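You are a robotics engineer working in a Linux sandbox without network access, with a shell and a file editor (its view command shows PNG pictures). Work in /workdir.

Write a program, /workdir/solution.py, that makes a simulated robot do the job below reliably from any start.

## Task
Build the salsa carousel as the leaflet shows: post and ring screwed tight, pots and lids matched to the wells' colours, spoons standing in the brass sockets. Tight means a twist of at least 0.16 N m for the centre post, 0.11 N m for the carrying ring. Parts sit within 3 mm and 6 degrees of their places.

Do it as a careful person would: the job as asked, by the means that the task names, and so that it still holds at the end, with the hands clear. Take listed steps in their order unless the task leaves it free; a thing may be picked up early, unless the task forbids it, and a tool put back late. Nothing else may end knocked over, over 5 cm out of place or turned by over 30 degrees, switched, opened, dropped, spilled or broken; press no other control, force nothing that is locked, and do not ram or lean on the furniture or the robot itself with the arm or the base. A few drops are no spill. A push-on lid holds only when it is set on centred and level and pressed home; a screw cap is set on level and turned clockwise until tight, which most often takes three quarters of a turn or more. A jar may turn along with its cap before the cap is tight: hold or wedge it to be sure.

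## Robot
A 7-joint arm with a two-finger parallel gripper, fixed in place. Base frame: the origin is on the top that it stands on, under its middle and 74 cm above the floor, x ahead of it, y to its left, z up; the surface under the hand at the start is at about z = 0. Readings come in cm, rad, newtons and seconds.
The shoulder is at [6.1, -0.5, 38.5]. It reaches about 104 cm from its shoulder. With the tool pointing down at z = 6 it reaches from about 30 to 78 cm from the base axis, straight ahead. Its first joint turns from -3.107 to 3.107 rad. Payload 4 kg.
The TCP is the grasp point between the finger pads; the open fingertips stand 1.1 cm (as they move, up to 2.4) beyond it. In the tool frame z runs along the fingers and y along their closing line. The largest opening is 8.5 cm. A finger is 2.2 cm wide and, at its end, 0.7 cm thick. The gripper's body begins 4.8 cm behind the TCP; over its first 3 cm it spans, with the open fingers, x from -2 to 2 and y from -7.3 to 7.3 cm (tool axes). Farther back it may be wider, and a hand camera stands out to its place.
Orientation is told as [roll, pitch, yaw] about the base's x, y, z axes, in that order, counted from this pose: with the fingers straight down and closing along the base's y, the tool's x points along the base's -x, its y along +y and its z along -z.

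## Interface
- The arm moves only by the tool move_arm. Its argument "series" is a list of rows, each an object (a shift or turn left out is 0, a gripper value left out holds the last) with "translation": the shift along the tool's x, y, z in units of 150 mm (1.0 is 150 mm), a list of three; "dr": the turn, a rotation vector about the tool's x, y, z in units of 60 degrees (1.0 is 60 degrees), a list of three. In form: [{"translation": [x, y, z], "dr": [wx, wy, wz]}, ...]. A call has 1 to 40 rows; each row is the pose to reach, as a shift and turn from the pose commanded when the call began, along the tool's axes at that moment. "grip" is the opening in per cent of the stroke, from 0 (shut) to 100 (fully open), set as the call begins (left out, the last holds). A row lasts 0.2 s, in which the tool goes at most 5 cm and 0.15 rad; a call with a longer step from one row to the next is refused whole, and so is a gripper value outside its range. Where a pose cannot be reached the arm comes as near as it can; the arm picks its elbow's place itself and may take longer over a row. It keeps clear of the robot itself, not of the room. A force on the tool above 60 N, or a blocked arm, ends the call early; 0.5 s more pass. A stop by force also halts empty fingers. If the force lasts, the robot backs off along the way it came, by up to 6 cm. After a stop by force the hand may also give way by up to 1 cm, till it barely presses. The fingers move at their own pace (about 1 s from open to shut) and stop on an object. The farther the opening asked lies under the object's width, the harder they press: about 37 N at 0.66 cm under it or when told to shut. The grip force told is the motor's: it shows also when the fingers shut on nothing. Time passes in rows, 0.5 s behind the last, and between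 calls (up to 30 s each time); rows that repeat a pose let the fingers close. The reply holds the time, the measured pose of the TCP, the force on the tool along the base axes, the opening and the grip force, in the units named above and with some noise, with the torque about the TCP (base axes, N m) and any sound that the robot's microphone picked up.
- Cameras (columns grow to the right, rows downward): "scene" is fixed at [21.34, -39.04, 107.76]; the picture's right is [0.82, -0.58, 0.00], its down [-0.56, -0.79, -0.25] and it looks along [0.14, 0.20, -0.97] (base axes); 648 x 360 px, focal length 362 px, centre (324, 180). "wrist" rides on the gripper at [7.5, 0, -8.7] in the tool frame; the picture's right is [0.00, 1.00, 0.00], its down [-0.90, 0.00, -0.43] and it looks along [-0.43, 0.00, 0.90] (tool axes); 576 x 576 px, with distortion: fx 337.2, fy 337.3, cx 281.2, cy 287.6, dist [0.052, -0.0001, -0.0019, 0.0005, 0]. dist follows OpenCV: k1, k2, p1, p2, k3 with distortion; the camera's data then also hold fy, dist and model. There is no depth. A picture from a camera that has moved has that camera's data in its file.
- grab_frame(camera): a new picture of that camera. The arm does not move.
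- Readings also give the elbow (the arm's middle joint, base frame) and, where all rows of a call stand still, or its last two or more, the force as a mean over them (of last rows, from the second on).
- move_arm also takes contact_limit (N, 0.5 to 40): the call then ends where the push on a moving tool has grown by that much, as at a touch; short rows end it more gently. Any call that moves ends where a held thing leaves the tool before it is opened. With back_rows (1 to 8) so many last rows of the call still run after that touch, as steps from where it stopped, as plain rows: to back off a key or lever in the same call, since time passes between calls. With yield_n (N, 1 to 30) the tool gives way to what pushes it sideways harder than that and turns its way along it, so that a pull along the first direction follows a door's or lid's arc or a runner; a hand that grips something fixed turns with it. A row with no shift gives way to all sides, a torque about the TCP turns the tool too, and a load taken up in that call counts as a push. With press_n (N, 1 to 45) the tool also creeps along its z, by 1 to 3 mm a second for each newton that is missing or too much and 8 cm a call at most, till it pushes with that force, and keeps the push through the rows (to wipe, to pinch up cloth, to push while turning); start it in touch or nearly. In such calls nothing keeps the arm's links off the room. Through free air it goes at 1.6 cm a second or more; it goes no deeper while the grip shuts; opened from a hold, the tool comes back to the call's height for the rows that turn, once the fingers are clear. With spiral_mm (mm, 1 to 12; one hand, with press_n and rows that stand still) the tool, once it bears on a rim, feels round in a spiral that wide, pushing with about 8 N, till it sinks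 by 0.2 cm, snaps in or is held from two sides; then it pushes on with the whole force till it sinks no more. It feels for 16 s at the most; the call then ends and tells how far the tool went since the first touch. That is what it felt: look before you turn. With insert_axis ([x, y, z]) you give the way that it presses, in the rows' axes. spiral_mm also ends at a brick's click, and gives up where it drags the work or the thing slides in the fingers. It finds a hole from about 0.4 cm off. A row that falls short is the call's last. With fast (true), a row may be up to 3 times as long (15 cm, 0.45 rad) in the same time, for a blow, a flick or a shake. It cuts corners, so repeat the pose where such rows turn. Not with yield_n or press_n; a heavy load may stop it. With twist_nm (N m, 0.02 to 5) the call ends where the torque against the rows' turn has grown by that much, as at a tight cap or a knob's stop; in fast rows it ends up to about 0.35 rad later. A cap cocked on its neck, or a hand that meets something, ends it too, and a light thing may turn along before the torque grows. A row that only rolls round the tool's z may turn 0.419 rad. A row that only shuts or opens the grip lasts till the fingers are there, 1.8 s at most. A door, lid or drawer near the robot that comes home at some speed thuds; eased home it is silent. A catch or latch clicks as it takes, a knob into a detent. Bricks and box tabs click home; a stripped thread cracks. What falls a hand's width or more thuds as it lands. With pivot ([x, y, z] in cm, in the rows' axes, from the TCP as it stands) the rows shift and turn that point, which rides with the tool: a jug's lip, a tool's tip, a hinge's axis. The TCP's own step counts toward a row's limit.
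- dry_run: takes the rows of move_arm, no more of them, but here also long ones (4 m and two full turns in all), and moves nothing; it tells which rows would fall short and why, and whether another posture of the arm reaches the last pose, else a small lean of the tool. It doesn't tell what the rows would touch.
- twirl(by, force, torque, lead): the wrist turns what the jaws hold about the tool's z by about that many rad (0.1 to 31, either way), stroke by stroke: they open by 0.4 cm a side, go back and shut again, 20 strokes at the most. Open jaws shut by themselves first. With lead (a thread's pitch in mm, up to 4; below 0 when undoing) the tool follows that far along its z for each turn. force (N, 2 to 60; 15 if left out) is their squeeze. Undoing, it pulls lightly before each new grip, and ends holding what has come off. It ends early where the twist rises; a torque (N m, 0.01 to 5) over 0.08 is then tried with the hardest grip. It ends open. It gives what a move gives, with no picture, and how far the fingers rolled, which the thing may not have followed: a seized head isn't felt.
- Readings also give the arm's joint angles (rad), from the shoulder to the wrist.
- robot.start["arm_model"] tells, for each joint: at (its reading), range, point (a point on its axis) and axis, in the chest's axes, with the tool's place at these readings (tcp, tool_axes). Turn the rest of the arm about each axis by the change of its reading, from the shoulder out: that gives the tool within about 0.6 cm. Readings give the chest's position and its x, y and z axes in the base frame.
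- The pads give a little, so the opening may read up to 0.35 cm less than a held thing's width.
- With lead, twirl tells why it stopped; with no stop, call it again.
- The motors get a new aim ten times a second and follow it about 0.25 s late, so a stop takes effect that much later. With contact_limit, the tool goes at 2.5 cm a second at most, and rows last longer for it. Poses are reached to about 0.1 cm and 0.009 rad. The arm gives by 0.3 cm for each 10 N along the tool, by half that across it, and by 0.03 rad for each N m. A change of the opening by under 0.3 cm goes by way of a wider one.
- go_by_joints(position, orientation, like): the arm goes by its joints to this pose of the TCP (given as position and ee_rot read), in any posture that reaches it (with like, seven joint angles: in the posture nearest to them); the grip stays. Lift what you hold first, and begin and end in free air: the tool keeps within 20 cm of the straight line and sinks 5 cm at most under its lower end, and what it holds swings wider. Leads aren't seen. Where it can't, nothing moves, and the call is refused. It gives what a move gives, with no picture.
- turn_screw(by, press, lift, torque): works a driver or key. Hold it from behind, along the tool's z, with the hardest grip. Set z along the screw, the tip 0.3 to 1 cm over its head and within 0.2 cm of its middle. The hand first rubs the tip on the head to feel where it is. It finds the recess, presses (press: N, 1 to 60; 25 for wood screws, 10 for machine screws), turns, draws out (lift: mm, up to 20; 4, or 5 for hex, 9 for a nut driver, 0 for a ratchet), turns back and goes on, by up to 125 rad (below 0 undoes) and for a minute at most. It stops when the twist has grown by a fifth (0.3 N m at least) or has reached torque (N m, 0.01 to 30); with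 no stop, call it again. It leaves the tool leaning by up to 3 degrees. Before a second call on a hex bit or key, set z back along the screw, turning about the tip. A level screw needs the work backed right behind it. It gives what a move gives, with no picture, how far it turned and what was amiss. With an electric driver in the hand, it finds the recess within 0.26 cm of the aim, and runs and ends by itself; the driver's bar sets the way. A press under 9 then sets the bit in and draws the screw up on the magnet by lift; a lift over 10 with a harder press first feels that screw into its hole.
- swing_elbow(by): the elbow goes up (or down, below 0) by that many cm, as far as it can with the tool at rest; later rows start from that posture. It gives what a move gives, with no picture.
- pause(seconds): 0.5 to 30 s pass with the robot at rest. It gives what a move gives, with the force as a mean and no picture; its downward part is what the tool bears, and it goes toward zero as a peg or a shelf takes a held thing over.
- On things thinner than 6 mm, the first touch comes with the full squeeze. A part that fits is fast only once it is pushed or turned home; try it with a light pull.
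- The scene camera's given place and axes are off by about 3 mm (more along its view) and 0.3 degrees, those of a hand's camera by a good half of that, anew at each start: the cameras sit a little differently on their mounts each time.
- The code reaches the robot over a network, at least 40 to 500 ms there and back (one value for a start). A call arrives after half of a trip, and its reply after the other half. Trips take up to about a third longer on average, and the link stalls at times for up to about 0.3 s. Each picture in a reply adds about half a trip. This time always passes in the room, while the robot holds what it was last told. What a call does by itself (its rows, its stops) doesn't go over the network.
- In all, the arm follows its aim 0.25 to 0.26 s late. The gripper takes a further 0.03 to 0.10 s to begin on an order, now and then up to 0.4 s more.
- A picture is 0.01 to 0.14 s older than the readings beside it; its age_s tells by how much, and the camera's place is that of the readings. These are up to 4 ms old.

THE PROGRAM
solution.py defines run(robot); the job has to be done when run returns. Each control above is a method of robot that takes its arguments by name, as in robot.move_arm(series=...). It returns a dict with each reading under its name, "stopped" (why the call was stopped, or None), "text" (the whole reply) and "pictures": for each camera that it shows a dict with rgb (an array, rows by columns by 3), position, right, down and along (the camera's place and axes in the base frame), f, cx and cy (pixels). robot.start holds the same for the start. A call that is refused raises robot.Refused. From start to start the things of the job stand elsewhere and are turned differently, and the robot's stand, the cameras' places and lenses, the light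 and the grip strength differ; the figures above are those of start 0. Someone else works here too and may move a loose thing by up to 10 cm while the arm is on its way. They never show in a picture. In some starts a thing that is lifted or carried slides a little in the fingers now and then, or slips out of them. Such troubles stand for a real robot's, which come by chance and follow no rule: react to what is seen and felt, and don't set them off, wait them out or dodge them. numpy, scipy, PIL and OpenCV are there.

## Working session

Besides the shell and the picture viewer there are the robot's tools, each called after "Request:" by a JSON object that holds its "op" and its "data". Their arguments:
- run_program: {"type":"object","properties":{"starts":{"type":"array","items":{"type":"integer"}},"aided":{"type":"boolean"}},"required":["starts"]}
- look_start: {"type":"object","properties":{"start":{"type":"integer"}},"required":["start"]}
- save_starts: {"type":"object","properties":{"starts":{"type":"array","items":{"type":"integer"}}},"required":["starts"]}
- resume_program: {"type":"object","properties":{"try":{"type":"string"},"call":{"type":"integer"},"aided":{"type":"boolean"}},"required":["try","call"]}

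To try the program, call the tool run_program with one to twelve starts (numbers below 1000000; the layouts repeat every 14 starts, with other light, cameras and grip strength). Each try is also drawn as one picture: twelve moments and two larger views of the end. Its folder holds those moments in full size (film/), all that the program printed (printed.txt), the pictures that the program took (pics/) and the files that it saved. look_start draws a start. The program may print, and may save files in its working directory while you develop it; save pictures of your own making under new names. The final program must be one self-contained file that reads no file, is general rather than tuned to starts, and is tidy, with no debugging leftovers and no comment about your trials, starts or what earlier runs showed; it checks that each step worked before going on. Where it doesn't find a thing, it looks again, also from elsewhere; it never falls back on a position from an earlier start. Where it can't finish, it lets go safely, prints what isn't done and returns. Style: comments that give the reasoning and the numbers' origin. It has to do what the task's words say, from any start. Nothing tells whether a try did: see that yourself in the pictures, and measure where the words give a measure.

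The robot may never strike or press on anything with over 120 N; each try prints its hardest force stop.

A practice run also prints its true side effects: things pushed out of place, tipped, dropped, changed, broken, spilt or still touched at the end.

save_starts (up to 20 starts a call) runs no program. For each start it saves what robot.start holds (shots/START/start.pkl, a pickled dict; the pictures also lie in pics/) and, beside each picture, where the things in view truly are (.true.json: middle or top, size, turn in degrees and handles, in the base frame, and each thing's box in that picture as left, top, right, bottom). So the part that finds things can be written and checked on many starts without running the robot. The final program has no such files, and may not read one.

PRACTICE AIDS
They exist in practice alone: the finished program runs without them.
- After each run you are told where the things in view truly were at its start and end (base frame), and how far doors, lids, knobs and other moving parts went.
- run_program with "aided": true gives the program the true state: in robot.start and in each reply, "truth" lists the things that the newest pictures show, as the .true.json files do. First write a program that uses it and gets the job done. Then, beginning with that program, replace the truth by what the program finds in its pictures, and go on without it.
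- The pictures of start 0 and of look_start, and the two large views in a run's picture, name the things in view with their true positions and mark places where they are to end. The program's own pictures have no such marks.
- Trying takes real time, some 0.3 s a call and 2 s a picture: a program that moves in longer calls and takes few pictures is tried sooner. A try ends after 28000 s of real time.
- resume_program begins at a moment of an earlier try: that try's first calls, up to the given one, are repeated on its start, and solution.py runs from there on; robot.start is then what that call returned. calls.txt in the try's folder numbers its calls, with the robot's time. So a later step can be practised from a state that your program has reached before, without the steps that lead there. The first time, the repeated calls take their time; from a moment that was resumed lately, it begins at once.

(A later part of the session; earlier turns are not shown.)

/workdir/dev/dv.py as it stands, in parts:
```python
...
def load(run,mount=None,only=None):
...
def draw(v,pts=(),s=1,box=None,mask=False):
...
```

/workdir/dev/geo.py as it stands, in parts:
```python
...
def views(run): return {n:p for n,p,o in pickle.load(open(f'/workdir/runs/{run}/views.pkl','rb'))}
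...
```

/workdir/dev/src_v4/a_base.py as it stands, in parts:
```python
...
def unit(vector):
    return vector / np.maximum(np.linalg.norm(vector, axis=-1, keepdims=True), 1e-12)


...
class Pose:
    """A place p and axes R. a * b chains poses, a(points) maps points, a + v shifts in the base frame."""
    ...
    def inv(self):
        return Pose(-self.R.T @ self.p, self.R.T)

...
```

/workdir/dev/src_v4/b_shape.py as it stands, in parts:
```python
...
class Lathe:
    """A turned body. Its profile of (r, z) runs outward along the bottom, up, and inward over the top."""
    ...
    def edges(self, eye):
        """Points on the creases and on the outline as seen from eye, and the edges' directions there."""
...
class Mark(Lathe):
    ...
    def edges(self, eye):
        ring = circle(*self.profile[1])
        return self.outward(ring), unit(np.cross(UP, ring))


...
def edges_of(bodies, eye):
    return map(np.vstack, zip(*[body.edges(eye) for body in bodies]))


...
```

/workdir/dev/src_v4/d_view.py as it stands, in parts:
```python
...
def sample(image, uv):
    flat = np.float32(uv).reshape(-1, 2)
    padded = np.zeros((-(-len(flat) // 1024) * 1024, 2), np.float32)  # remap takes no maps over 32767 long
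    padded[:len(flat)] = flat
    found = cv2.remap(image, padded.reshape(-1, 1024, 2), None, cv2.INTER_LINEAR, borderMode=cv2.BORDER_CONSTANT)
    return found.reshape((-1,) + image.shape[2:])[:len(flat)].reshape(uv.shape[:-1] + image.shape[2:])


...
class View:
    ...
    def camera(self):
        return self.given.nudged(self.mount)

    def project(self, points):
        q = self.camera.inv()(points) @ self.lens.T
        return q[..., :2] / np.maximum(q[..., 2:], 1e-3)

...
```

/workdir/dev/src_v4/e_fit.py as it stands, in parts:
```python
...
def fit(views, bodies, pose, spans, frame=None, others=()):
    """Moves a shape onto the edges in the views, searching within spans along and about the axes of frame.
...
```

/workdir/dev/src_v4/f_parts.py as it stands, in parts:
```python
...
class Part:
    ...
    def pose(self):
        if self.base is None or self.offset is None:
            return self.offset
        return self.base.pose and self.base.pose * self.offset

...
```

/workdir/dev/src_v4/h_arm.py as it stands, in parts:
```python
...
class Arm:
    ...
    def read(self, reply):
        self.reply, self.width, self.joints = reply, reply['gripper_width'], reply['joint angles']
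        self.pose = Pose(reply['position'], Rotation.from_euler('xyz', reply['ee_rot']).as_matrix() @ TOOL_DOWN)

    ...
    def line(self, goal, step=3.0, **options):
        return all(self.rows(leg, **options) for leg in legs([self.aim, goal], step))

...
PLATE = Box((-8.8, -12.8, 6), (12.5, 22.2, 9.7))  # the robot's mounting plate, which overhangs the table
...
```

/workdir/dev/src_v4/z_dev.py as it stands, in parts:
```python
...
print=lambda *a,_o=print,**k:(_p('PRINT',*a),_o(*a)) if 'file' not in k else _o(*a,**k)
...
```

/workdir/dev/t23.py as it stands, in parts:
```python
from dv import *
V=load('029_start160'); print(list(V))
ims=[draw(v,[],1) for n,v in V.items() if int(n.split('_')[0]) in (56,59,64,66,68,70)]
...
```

View /tmp/a.png

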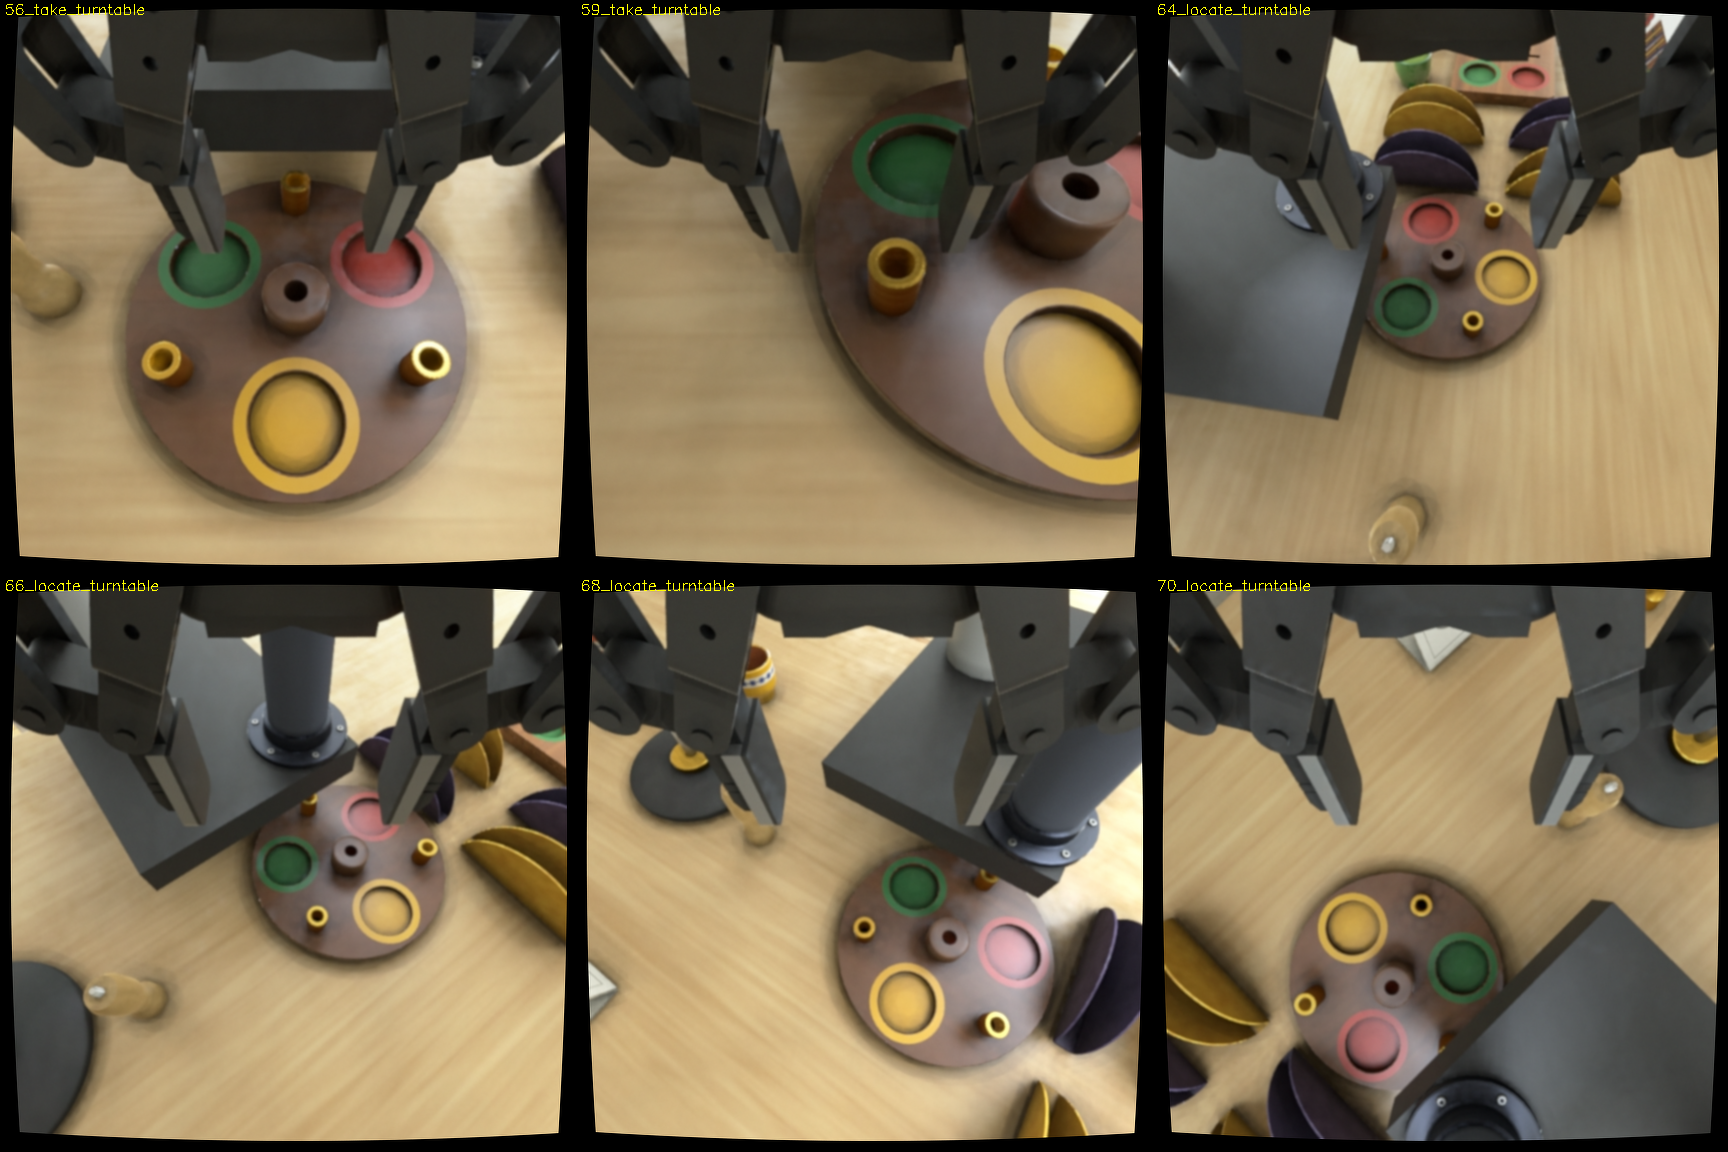

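```bash
cd /workdir/dev; cat > t24.py <<'E'
from dv import *
V=load('029_start160'); vs=[v for n,v in V.items() if int(n.split('_')[0]) in (64,66,68,70,79)]
res=[]
for R in (2.0,2.25,2.5,2.75,3.0):
  for x in (-5,-4,-3):
    for y in (17,18):
      b=[Lathe([(0,0),(R,0),(R,40),(0,40)])]
      f=fit(vs,b,Pose((x,y,13)),(0.8,0.8,0,0,0,0)); res.append((round(f.support,2),int(f.count),R,f.pose.p.round(2).tolist()))
print(*sorted(res,reverse=True)[:6],sep='\n')
_,_,R,p=max(res); res=[]
for F in (3.6,3.8,4,4.2,4.4,4.6):
    b=[Lathe([(0,0),(F,0),(F,0.6),(0,0.6)])]
    f=fit(vs,b,Pose((p[0],p[1],9.7)),(0.3,0.3,0.5,0,0,0),others=[([Lathe([(0,0),(R,0),(R,40),(0,40)])],Pose((p[0],p[1],10)))]); print(F,round(f.support,2),f.pose.p.round(2))
# top-down mosaics of the table behind the turntable
def ortho(views):
    xs,ys=np.meshgrid(np.arange(-35,35,0.2),np.arange(60,10,-0.2)); P=np.dstack([xs,ys,0*xs]); out=np.zeros(xs.shape+(3,)); bestw=np.zeros(xs.shape)
    for v in views:
        uv=v.project(P); w=(sample(v.free,uv)>0.99)*np.abs(unit(P-v.camera.p)[...,2])
        m=w>bestw; out[m]=sample(v.soft,uv)[m]; bestw[m]=w[m]
    im=np.ascontiguousarray(np.uint8(out[...,::-1].clip(0,255)))
    for x in (-20,-10,0,10): cv2.line(im,(int((x+35)/0.2),0),(int((x+35)/0.2),250),(255,255,0),1)
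    return im
ims=[]
for r in sorted(glob.glob('/workdir/runs/029_*')):
    r=os.path.basename(r); W=load(r,only=lambda n:'survey' in n or 'locate_turn' in n); im=ortho(W.values()); cv2.putText(im,r+' L%d'%(int(r[9:])%14),(4,14),0,0.5,(0,0,255),1); ims.append(im)
cv2.imwrite('/tmp/a.png',np.vstack([np.hstack(ims[k:k+4]) for k in (0,4,8)]))
E
OMP_NUM_THREADS=1 python t24.py
```

```text
(np.float64(0.5), 232, 2.75, [-5.1, 18.12, 13.0])
(np.float64(0.47), 193, 2.5, [-5.06, 17.67, 13.0])
(np.float64(0.47), 185, 2.5, [-5.15, 17.55, 13.0])
(np.float64(0.46), 197, 2.5, [-5.0, 17.75, 13.0])
(np.float64(0.46), 185, 2.5, [-5.14, 17.56, 13.0])
(np.float64(0.45), 214, 2.75, [-5.33, 17.72, 13.0])
3.6 0.5 [-5.44 17.92 10.17]
3.8 0.37 [-5.07 17.81 10.2 ]
4 0.39 [-5.4  17.72  9.99]
4.2 0.36 [-5.27 17.68 10.15]
4.4 0.21 [-5.08 18.32 10.16]
4.6 0.24 [-5.43 18.3  10.12]
```

View /tmp/a.png

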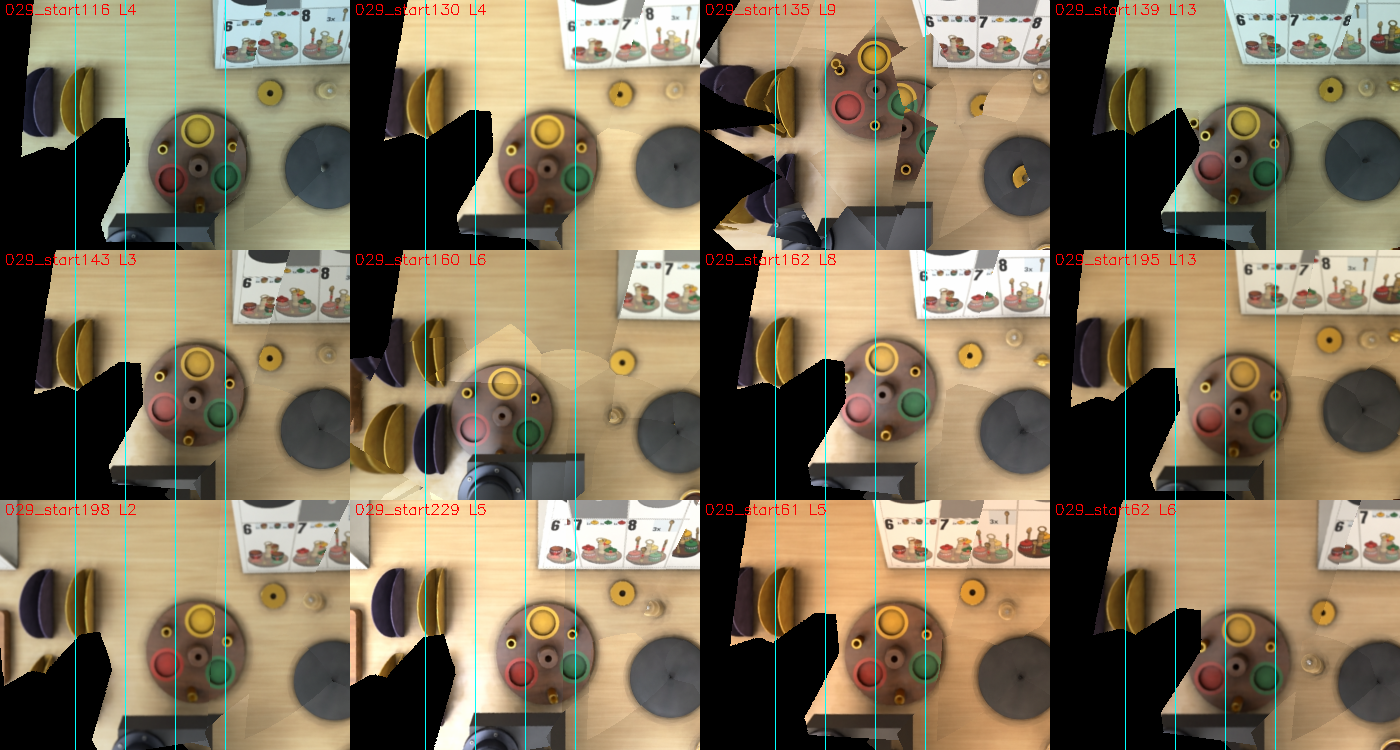

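```bash
cd /workdir/dev; cat > t25.py <<'E'
import sys,pickle,glob,os,re,numpy as np
for r in sorted(glob.glob('/workdir/runs/0*')):
    if not os.path.exists(r+'/log.txt') or not os.path.exists(r+'/views.pkl'): continue
    L=open(r+'/log.txt').read().split('\n')
    ev=[(i,l) for i,l in enumerate(L) if re.match(r'PRINT .*(is not where it was|fingers met|did not close|keeps chang)',l)]
    if not ev: continue
    try: V=pickle.load(open(r+'/views.pkl','rb'))
    except Exception: continue
    for i,l in ev:
        n=int(next(m for m in L[i::-1] if m.startswith('  c')).split()[1])
        bef=[o for nm,p,o in V if int(nm.split('_')[0])<n-0 and o.get('truth')]; aft=[o for nm,p,o in V if n<=int(nm.split('_')[0])<n+25 and o.get('truth')]
        if not bef or not aft: continue
        out=set()
        for name in {t['name'] for o in aft for t in o['truth']}:
            B=[np.array(t['centre']) for o in bef[-12:] for t in o['truth'] if t['name']==name] or [np.array(t['centre']) for o in bef for t in o['truth'] if t['name']==name]
            B0=[np.array(t['centre']) for o in bef for t in o['truth'] if t['name']==name]
            A=[(np.array(t['centre']),t['tilt']) for o in aft[:5] for t in o['truth'] if t['name']==name]
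            for a,tl in A:
                if B0 and min(np.linalg.norm(a-b) for b in B0[:-1] or B0)>1.5 and a[2]<6.5:
                    gone=[b for b in B if min(np.linalg.norm(b-x) for x,_ in A)>1.5 and abs(b[2]-a[2])<0.3]
                    if gone:
                        b=min(gone,key=lambda b:np.linalg.norm(b-a)); out.add((name,tuple(b[:2].round(0)),tuple(a[:2].round(0)),round(float(np.linalg.norm(a-b)),0)))
        if out: print(os.path.basename(r),n,l[6:40],str(out).replace('np.float64','')[:150])
E
python t25.py
```

```text
017_start6 380 green lid: the green lid is not wh {('pot lid', ((46.0), (22.0)), ((43.0), (17.0)), 6.0)}
018_start15 56 turntable: the turntable is not wh {('turntable', ((4.0), (33.0)), ((-1.0), (38.0)), 8.0)}
018_start26 338 yellow lid: the yellow lid is not  {('pot lid', ((53.0), (29.0)), ((60.0), (30.0)), 6.0)}
019_start33 293 yellow pot: the yellow pot is not  {('salsa pot', ((37.0), (10.0)), ((31.0), (8.0)), 6.0)}
019_start39 364 yellow lid: the yellow lid is not  {('pot lid', ((58.0), (32.0)), ((53.0), (27.0)), 7.0)}Traceback (most recent call last):
  File "/workdir/dev/t25.py", line 10, in <module>
    n=int(next(m for m in L[i::-1] if m.startswith('  c')).split()[1])
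ValueError: invalid literal for int() with base 10: 'spoon'
```

```bash
cd /workdir/dev; sed -i "s/m.startswith('  c')/m.startswith('  c ')/" t25.py; python t25.py 2>&1 | tail -n +6; grep -n "PRINT" ../runs/029_start135/log.txt ../runs/029_start62/log.txt
```

```text
020_start41 516 spoon 2: the spoon 2 is not where  {('salsa spoon', ((51.0), (28.0)), ((57.0), (40.0)), 13.0)}
021_start56 374 yellow pot: the yellow pot is not  {('salsa pot', ((46.0), (-21.0)), ((40.0), (-22.0)), 6.0), ('salsa pot', ((46.0), (-21.0)), ((37.0), (-22.0)), 10.0)}
029_start130 318 green pot: the green pot is not wh {('salsa pot', ((65.0), (21.0)), ((71.0), (26.0)), 7.0), ('salsa pot', ((65.0), (21.0)), ((70.0), (25.0)), 6.0)}
029_start135 86 turntable: the turntable is not wh {('turntable', ((6.0), (34.0)), ((0.0), (42.0)), 10.0)}
029_start139 27 bearing ring: the bearing ring is  {('bearing ring', ((21.0), (42.0)), ((11.0), (44.0)), 10.0)}
029_start160 59 turntable: the turntable is not wh {('turntable', ((3.0), (28.0)), ((-4.0), (27.0)), 8.0)}
029_start62 269 yellow pot: the fingers met someth {('salsa pot', ((34.0), (9.0)), ((38.0), (6.0)), 6.0)}
../runs/029_start135/log.txt:100:PRINT turntable: it slipped out of the fingers
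../runs/029_start135/log.txt:130:PRINT turntable: the turntable is not where it was
../runs/029_start135/log.txt:753:PRINT The carousel is built.
../runs/029_start135/log.txt:754:PRINT calls 549 pics 92 real 1390 cpu 223
../runs/029_start62/log.txt:337:PRINT yellow pot: the fingers met something
../runs/029_start62/log.txt:659:PRINT spoon 2: it does not go into its seat
../runs/029_start62/log.txt:730:PRINT spoon 2: it slipped out of the fingers
../runs/029_start62/log.txt:931:PRINT The carousel is built.
../runs/029_start62/log.txt:932:PRINT calls 683 pics 116 real 2437 cpu 363
```

```bash
cd /workdir/dev; cat > t24.py <<'E'
from dv import *
V=load('029_start160'); vs=[v for n,v in V.items() if int(n.split('_')[0]) in (64,66,68,70,79)]
ims=[]
for v in vs[1:]:
    b=[Lathe([(0,0),(2.6,0),(2.6,40),(0,40)],(0,0,12)),Lathe([(0,0),(3.9,0),(3.9,0.6),(0,0.6)],(0,0,9.7))]; P=Pose((-5.1,17.7,0))
    pts=[(v.project(P(next(edges_of(b,P.inv()(v.camera.p))))),(0,0,255)),(v.project(PLATE.edges(0)[0]),(0,255,0))]
    pts=[(uv[(np.abs(uv-288)<400).all(1)],c) for uv,c in pts]
    ims.append(draw(v,pts,1.2))
cv2.imwrite('/tmp/a.png',np.vstack([np.hstack(ims[:2]),np.hstack(ims[2:4])]))
E
OMP_NUM_THREADS=1 python t24.py; sed -n 628,735p ../runs/029_start62/log.txt | grep -v "^  c .*move_ [0-9]*  \[" | cut -c1-200 | grep -v look
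```

```text
  measure_held spoon 2 False 0.93/43  [25.38,18.38,9.62] err [-0.1,-0.02,-0.08] yaw -0.5 tilt 0.2/0 hand [-0.06,0.04,10.91][0.001,0.0,-1.0] 
  confirm turntable  0.78/444  [30.61,23.59,2.8] err [0.01,-0.01,0.03] yaw 0.4 tilt 0.0/0  
  c 470 move_ 2 {'contact_limit': 5} [25.3,18.38,18.16] [-0.0,0.0,2.34] F [0.7,-0.3,0.2] T 0.03 w 0.8 j [0.6,-0.5,0.5,-1.0] t 875.4  
  c 473 move_ 10 {'contact_limit': 5} [25.45,18.38,17.44] [-0.0,0.01,2.35] F [-0.6,0.0,3.1] T -0.02 w 0.8 j [0.6,-0.5,0.4,-1.0] t 879.1 STOP row 4: the force on the tool changed by as much as was aske
  c 474 move_ 2 {'press_n': 8, 'spiral_mm': 3, 'insert_axis': [-0.002684239085481162, 0.000600898836554987, 0.9999962168834038]} [25.71,18.44,17.22] [0.0,-0.01,2.36] F [-0.5,-0.4,7.7] T 0.0 w 0.8 j [0
  c 475 move_ 8 {'contact_limit': 5} [25.8,18.42,17.27] [0.0,-0.0,2.35] F [-1.0,-0.2,4.2] T 0.02 w 0.8 j [0.5,-0.5,0.4,-1.0] t 897.7 STOP row 3: the force on the tool changed by as much as was asked; 
  c 476 move_ 2 {'press_n': 8, 'spiral_mm': 3, 'insert_axis': [0.0069999428334733904, -0.0029999220004123983, 0.9999710002136657]} [26.05,18.26,17.06] [-0.0,-0.0,2.33] F [-0.7,-0.5,7.7] T 0.0 w 0.8 j 
  c 477 move_ 7 {'contact_limit': 5} [26.08,18.26,17.16] [-0.0,-0.0,2.34] F [0.7,-0.1,4.2] T 0.05 w 0.8 j [0.5,-0.5,0.4,-1.0] t 916.0 STOP row 2: the force on the tool changed by as much as was asked;
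  c 478 move_ 2 {'press_n': 8, 'spiral_mm': 3, 'insert_axis': [0.0019999986666669337, 0.003999981333365866, 0.9999900000273334]} [26.34,18.3,16.98] [0.0,-0.01,2.35] F [-0.4,-0.4,7.7] T 0.02 w 0.8 j [0
  c 479 move_ 7 {'contact_limit': 5} [26.36,18.3,17.02] [0.0,-0.0,2.35] F [-1.6,-0.5,5.0] T -0.02 w 0.8 j [0.5,-0.5,0.4,-1.0] t 934.5 STOP row 2: the force on the tool changed by as much as was asked;
  measure_held spoon 2 False 0.76/44 0.84/43  [25.62,18.51,10.02] err [-0.1,0.11,-0.08] yaw 0.1 tilt 0.2/1 hand [-0.06,-0.02,10.64][0.003,-0.0,-1.0] 
  confirm turntable  0.79/418  [30.63,23.67,2.8] err [0.03,0.07,0.03] yaw 0.0 tilt 0.0/0  
  c 483 move_ 2 {'contact_limit': 5} [25.84,17.93,17.82] [0.0,0.01,2.44] F [0.0,-0.3,-0.2] T -0.01 w 0.8 j [0.5,-0.4,0.4,-1.0] t 940.3  
  c 486 move_ 10 {'contact_limit': 5} [25.93,17.91,17.1] [0.0,0.01,2.44] F [-0.3,-1.2,2.3] T 0.0 w 0.8 j [0.5,-0.5,0.4,-0.9] t 944.0 STOP row 4: the force on the tool changed by as much as was asked; 
  c 487 move_ 2 {'press_n': 8, 'spiral_mm': 3, 'insert_axis': [-0.004243692849514299, 5.134683540900383e-07, 0.9999909954948273]} [26.17,17.77,16.85] [-0.0,-0.0,2.44] F [-0.6,-0.4,7.7] T -0.01 w 0.8 j
  c 488 move_ 7 {'contact_limit': 5} [26.14,17.77,16.95] [-0.01,0.0,2.44] F [-0.4,1.4,3.0] T -0.05 w 0.8 j [0.5,-0.5,0.4,-0.9] t 962.7 STOP row 2: the force on the tool changed by as much as was asked
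  c 489 move_ 2 {'press_n': 8, 'spiral_mm': 3, 'insert_axis': [0.003999989333341866, 0.0039999573334698665, 0.9999840000853331]} [26.45,17.72,16.73] [0.0,0.0,2.42] F [-0.5,-0.2,7.7] T 0.03 w 0.76 j [0
  c 490 move_ 7 {'contact_limit': 5} [26.49,17.7,16.83] [0.0,-0.0,2.43] F [-0.3,-0.4,4.0] T -0.05 w 0.76 j [0.4,-0.5,0.4,-0.9] t 981.4 STOP row 2: the force on the tool changed by as much as was asked
  c 491 move_ 2 {'press_n': 8, 'spiral_mm': 3, 'insert_axis': [-0.0019999986666669333, 0.0, 0.9999980000006667]} [26.54,17.45,16.64] [-0.02,0.0,2.43] F [-0.5,-0.1,7.7] T 0.02 w 0.82 j [0.4,-0.5,0.4,-0
  c 492 move_ 7 {'contact_limit': 5} [26.49,17.52,16.71] [-0.01,0.01,2.43] F [0.4,0.8,2.4] T 0.0 w 0.82 j [0.4,-0.5,0.4,-0.9] t 999.8 STOP row 2: the force on the tool changed by as much as was asked;
PRINT spoon 2: it does not go into its seat
RECOVER 
PUT_DOWN spoon 2
  measure_held spoon 2 True 0.49/43 0.75/54  [27.39,16.7,9.73] err [0.05,0.04,-0.31] yaw -0.2 tilt 7.3/3 hand [1.02,-0.07,10.48][-0.121,-0.0,-0.993] 
SET_IN spoon 2
  measure_held spoon 2 False 0.70/54  [37.76,22.44,9.5] err [0.03,0.01,-0.3] yaw 0.5 tilt 0.7/4 hand [1.06,-0.06,10.49][-0.126,-0.0,-0.992] 
  confirm turntable  0.55/286 0.76/323 0.46/317 (37 fits)  [30.58,23.65,2.8] err [-0.02,0.05,0.03] yaw 0.2 tilt 0.0/0  
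  c 497 move_ 2 {'contact_limit': 5} [38.17,23.36,17.51] [0.01,-0.13,3.12] F [-0.1,0.2,-0.1] T 0.02 w 0.76 j [0.3,-0.3,0.8,-0.3] t 1011.6  
  c 500 move_ 10 {'contact_limit': 5} [38.26,23.28,16.8] [0.01,-0.13,3.12] F [-1.0,0.0,2.5] T 0.01 w 0.76 j [0.3,-0.3,0.8,-0.3] t 1015.5 STOP row 5: the force on the tool changed by as much as was ask
  c 501 move_ 2 {'press_n': 8, 'spiral_mm': 3, 'insert_axis': [0.12619115107458995, -0.0020836048677298166, 0.9920037560318129]} [38.11,23.38,16.61] [0.0,-0.12,3.09] F [0.4,-0.4,7.8] T 0.04 w 0.76 j [
  c 502 move_ 7 {'contact_limit': 5} [38.02,23.46,16.73] [0.0,-0.12,3.11] F [1.0,0.2,4.0] T 0.03 w 0.76 j [0.3,-0.3,0.8,-0.3] t 1034.1 STOP row 3: the force on the tool changed by as much as was asked
  c 503 move_ 2 {'press_n': 8, 'spiral_mm': 3, 'insert_axis': [0.11673324714446583, -0.0029794854436716945, 0.9931588350700001]} [38.28,23.32,16.6] [-0.0,-0.14,3.09] F [0.5,-0.3,7.8] T -0.04 w 0.76 j 
  c 504 move_ 7 {'contact_limit': 5} [38.33,23.31,16.69] [-0.0,-0.14,3.11] F [-0.2,0.4,3.2] T 0.0 w 0.76 j [0.3,-0.3,0.8,-0.3] t 1052.6 STOP row 3: the force on the tool changed by as much as was aske
  c 505 move_ 2 {'press_n': 8, 'spiral_mm': 3, 'insert_axis': [0.13558114487825274, 0.0029722942779499464, 0.9907617870205873]} [38.16,23.28,16.62] [0.0,-0.11,3.13] F [0.3,-0.2,7.8] T 0.04 w 0.76 j [0
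  c 506 move_ 7 {'contact_limit': 5} [38.2,23.22,16.67] [0.0,-0.12,3.11] F [-1.1,0.1,3.6] T 0.02 w 0.76 j [0.3,-0.3,0.8,-0.3] t 1071.4 STOP row 3: the force on the tool changed by as much as was asked
  measure_held spoon 2 False 0.79/55 0.81/53  [38.21,23.29,9.61] err [0.11,0.0,-0.29] yaw 0.4 tilt 1.1/4 hand [1.18,-0.02,10.44][-0.137,-0.0,-0.991] 
  confirm turntable  0.73/305 0.73/305 0.50/281 (37 fits)  [30.55,23.61,2.8] err [0.05,0.01,0.03] yaw -0.2 tilt 0.0/0  
  c 509 move_ 2 {'contact_limit': 5} [38.28,23.28,17.57] [0.0,-0.14,3.09] F [0.9,-0.3,0.3] T 0.01 w 0.76 j [0.3,-0.3,0.8,-0.3] t 1079.0  
  c 512 move_ 10 {'contact_limit': 5} [38.28,23.3,16.72] [-0.0,-0.14,3.1] F [0.6,0.1,3.6] T 0.01 w 0.76 j [0.2,-0.3,0.8,-0.3] t 1083.0 STOP row 5: the force on the tool changed by as much as was asked
  c 513 move_ 2 {'press_n': 8, 'spiral_mm': 3, 'insert_axis': [0.1385906496996422, 1.551081294713687e-06, 0.9903497522660495]} [38.2,23.5,16.59] [0.0,-0.13,3.12] F [0.5,-0.3,7.8] T -0.01 w 0.76 j [0.2
  c 514 move_ 7 {'contact_limit': 5} [38.18,23.57,16.69] [0.0,-0.14,3.11] F [0.1,-0.6,3.8] T -0.01 w 0.76 j [0.2,-0.3,0.8,-0.3] t 1101.8 STOP row 2: the force on the tool changed by as much as was ask
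  c 515 move_ 2 {'press_n': 8, 'spiral_mm': 3, 'insert_axis': [0.13161700581684335, -2.168404344971009e-19, 0.9913006424792677]} [38.44,23.48,16.58] [-0.0,-0.15,3.08] F [0.2,-0.4,7.9] T 0.0 w 0.79 j [
  c 516 move_ 7 {'contact_limit': 5} [38.46,23.45,16.7] [-0.01,-0.15,3.1] F [-0.3,0.2,2.6] T -0.02 w 0.79 j [0.2,-0.3,0.8,-0.3] t 1120.3 STOP row 2: the force on the tool changed by as much as was ask
  c 517 move_ 2 {'press_n': 8, 'spiral_mm': 3, 'insert_axis': [0.15339201073499456, 0.004940806497456601, 0.9881530648000999]} [38.59,23.55,16.59] [-0.0,-0.14,3.12] F [0.3,-0.3,7.9] T -0.02 w 0.79 j [
  c 518 move_ 7 {'contact_limit': 5} [38.67,23.52,16.66] [-0.01,-0.15,3.11] F [-0.7,-0.3,3.2] T -0.01 w 0.79 j [0.2,-0.3,0.8,-0.3] t 1139.0 STOP row 2: the force on the tool changed by as much as was 
  c 522 move_ 12 {'contact_limit': 4} [47.9,23.15,10.18] [-0.0,-0.14,-0.82] F [-0.9,0.2,0.1] T 0.0 w 0.79 j [-0.2,0.5,0.6,1.3] t 1150.8 STOP row 10: the force on the tool changed by as much as was ask
LET_GO spoon 2
  c 523 move_ 1 {'grip': 21.1} [47.91,23.15,10.17] [-0.0,-0.14,-0.82] F [-0.2,0.0,0.4] T -0.01 w 1.75 j [-0.2,0.5,0.6,1.3] t 1152.0  
LOCATE spoon 2
  search spoon 2  0.83/299 0.85/303 0.79/299 (40 fits) worth 0.82 at [42.73,24.29,0.5] tilt 90    
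  locate spoon 2    [47.38,21.14,0.5] err [-0.09,0.06,0.0] yaw -90.1 tilt 90.0/90  
  confirm turntable  0.84/366  [30.52,23.62,2.8] err [0.02,0.02,0.03] yaw 0.8 tilt 0.0/0  
TAKE spoon 2
  c 536 move_ 1 {'grip': 25.3} [26.73,29.24,21.84] [-0.0,0.4,2.17] F [-0.1,-0.1,-0.0] T 0.01 w 2.15 j [0.7,-0.0,0.9,-2.0] t 1205.5  
  confirm spoon 2  0.78/107  [47.49,21.07,0.5] err [0.03,0.02,0.0] yaw -90.3 tilt 90.0/90  
  c 541 move_ 2 {'contact_limit': 4} [45.04,22.61,2.7] [0.0,-0.16,2.54] F [0.3,0.1,1.0] T 0.0 w 2.15 j [0.1,-0.4,0.5,-0.6] t 1213.3  
  confirm spoon 2  0.71/108  [47.47,21.06,0.5] err [0.01,0.0,0.0] yaw -90.3 tilt 90.0/90  
  c 544 move_ 1 {'grip': 0.0} [45.1,22.66,2.73] [0.0,-0.16,2.54] F [-0.0,-0.4,0.6] T -0.01 w 1.02 j [0.1,-0.4,0.5,-0.6] t 1216.3  
LIFT spoon 2
  c 546 pause 0 {'seconds': 1.0} [45.16,22.63,5.51] [0.0,-0.16,2.54] F [0.1,-0.0,0.0] T 0.02 w 0.02 j [0.1,-0.4,0.6,-0.7] t 1220.1  
PRINT spoon 2: it slipped out of the fingers
RECOVER 
  c 547 move_ 1 {'grip': 12.0} [45.16,22.63,5.5] [0.0,-0.16,2.54] F [-0.1,-0.0,-0.1] T 0.01 w 0.98 j [0.1,-0.4,0.6,-0.7] t 1221.3  
LOCATE spoon 2
```

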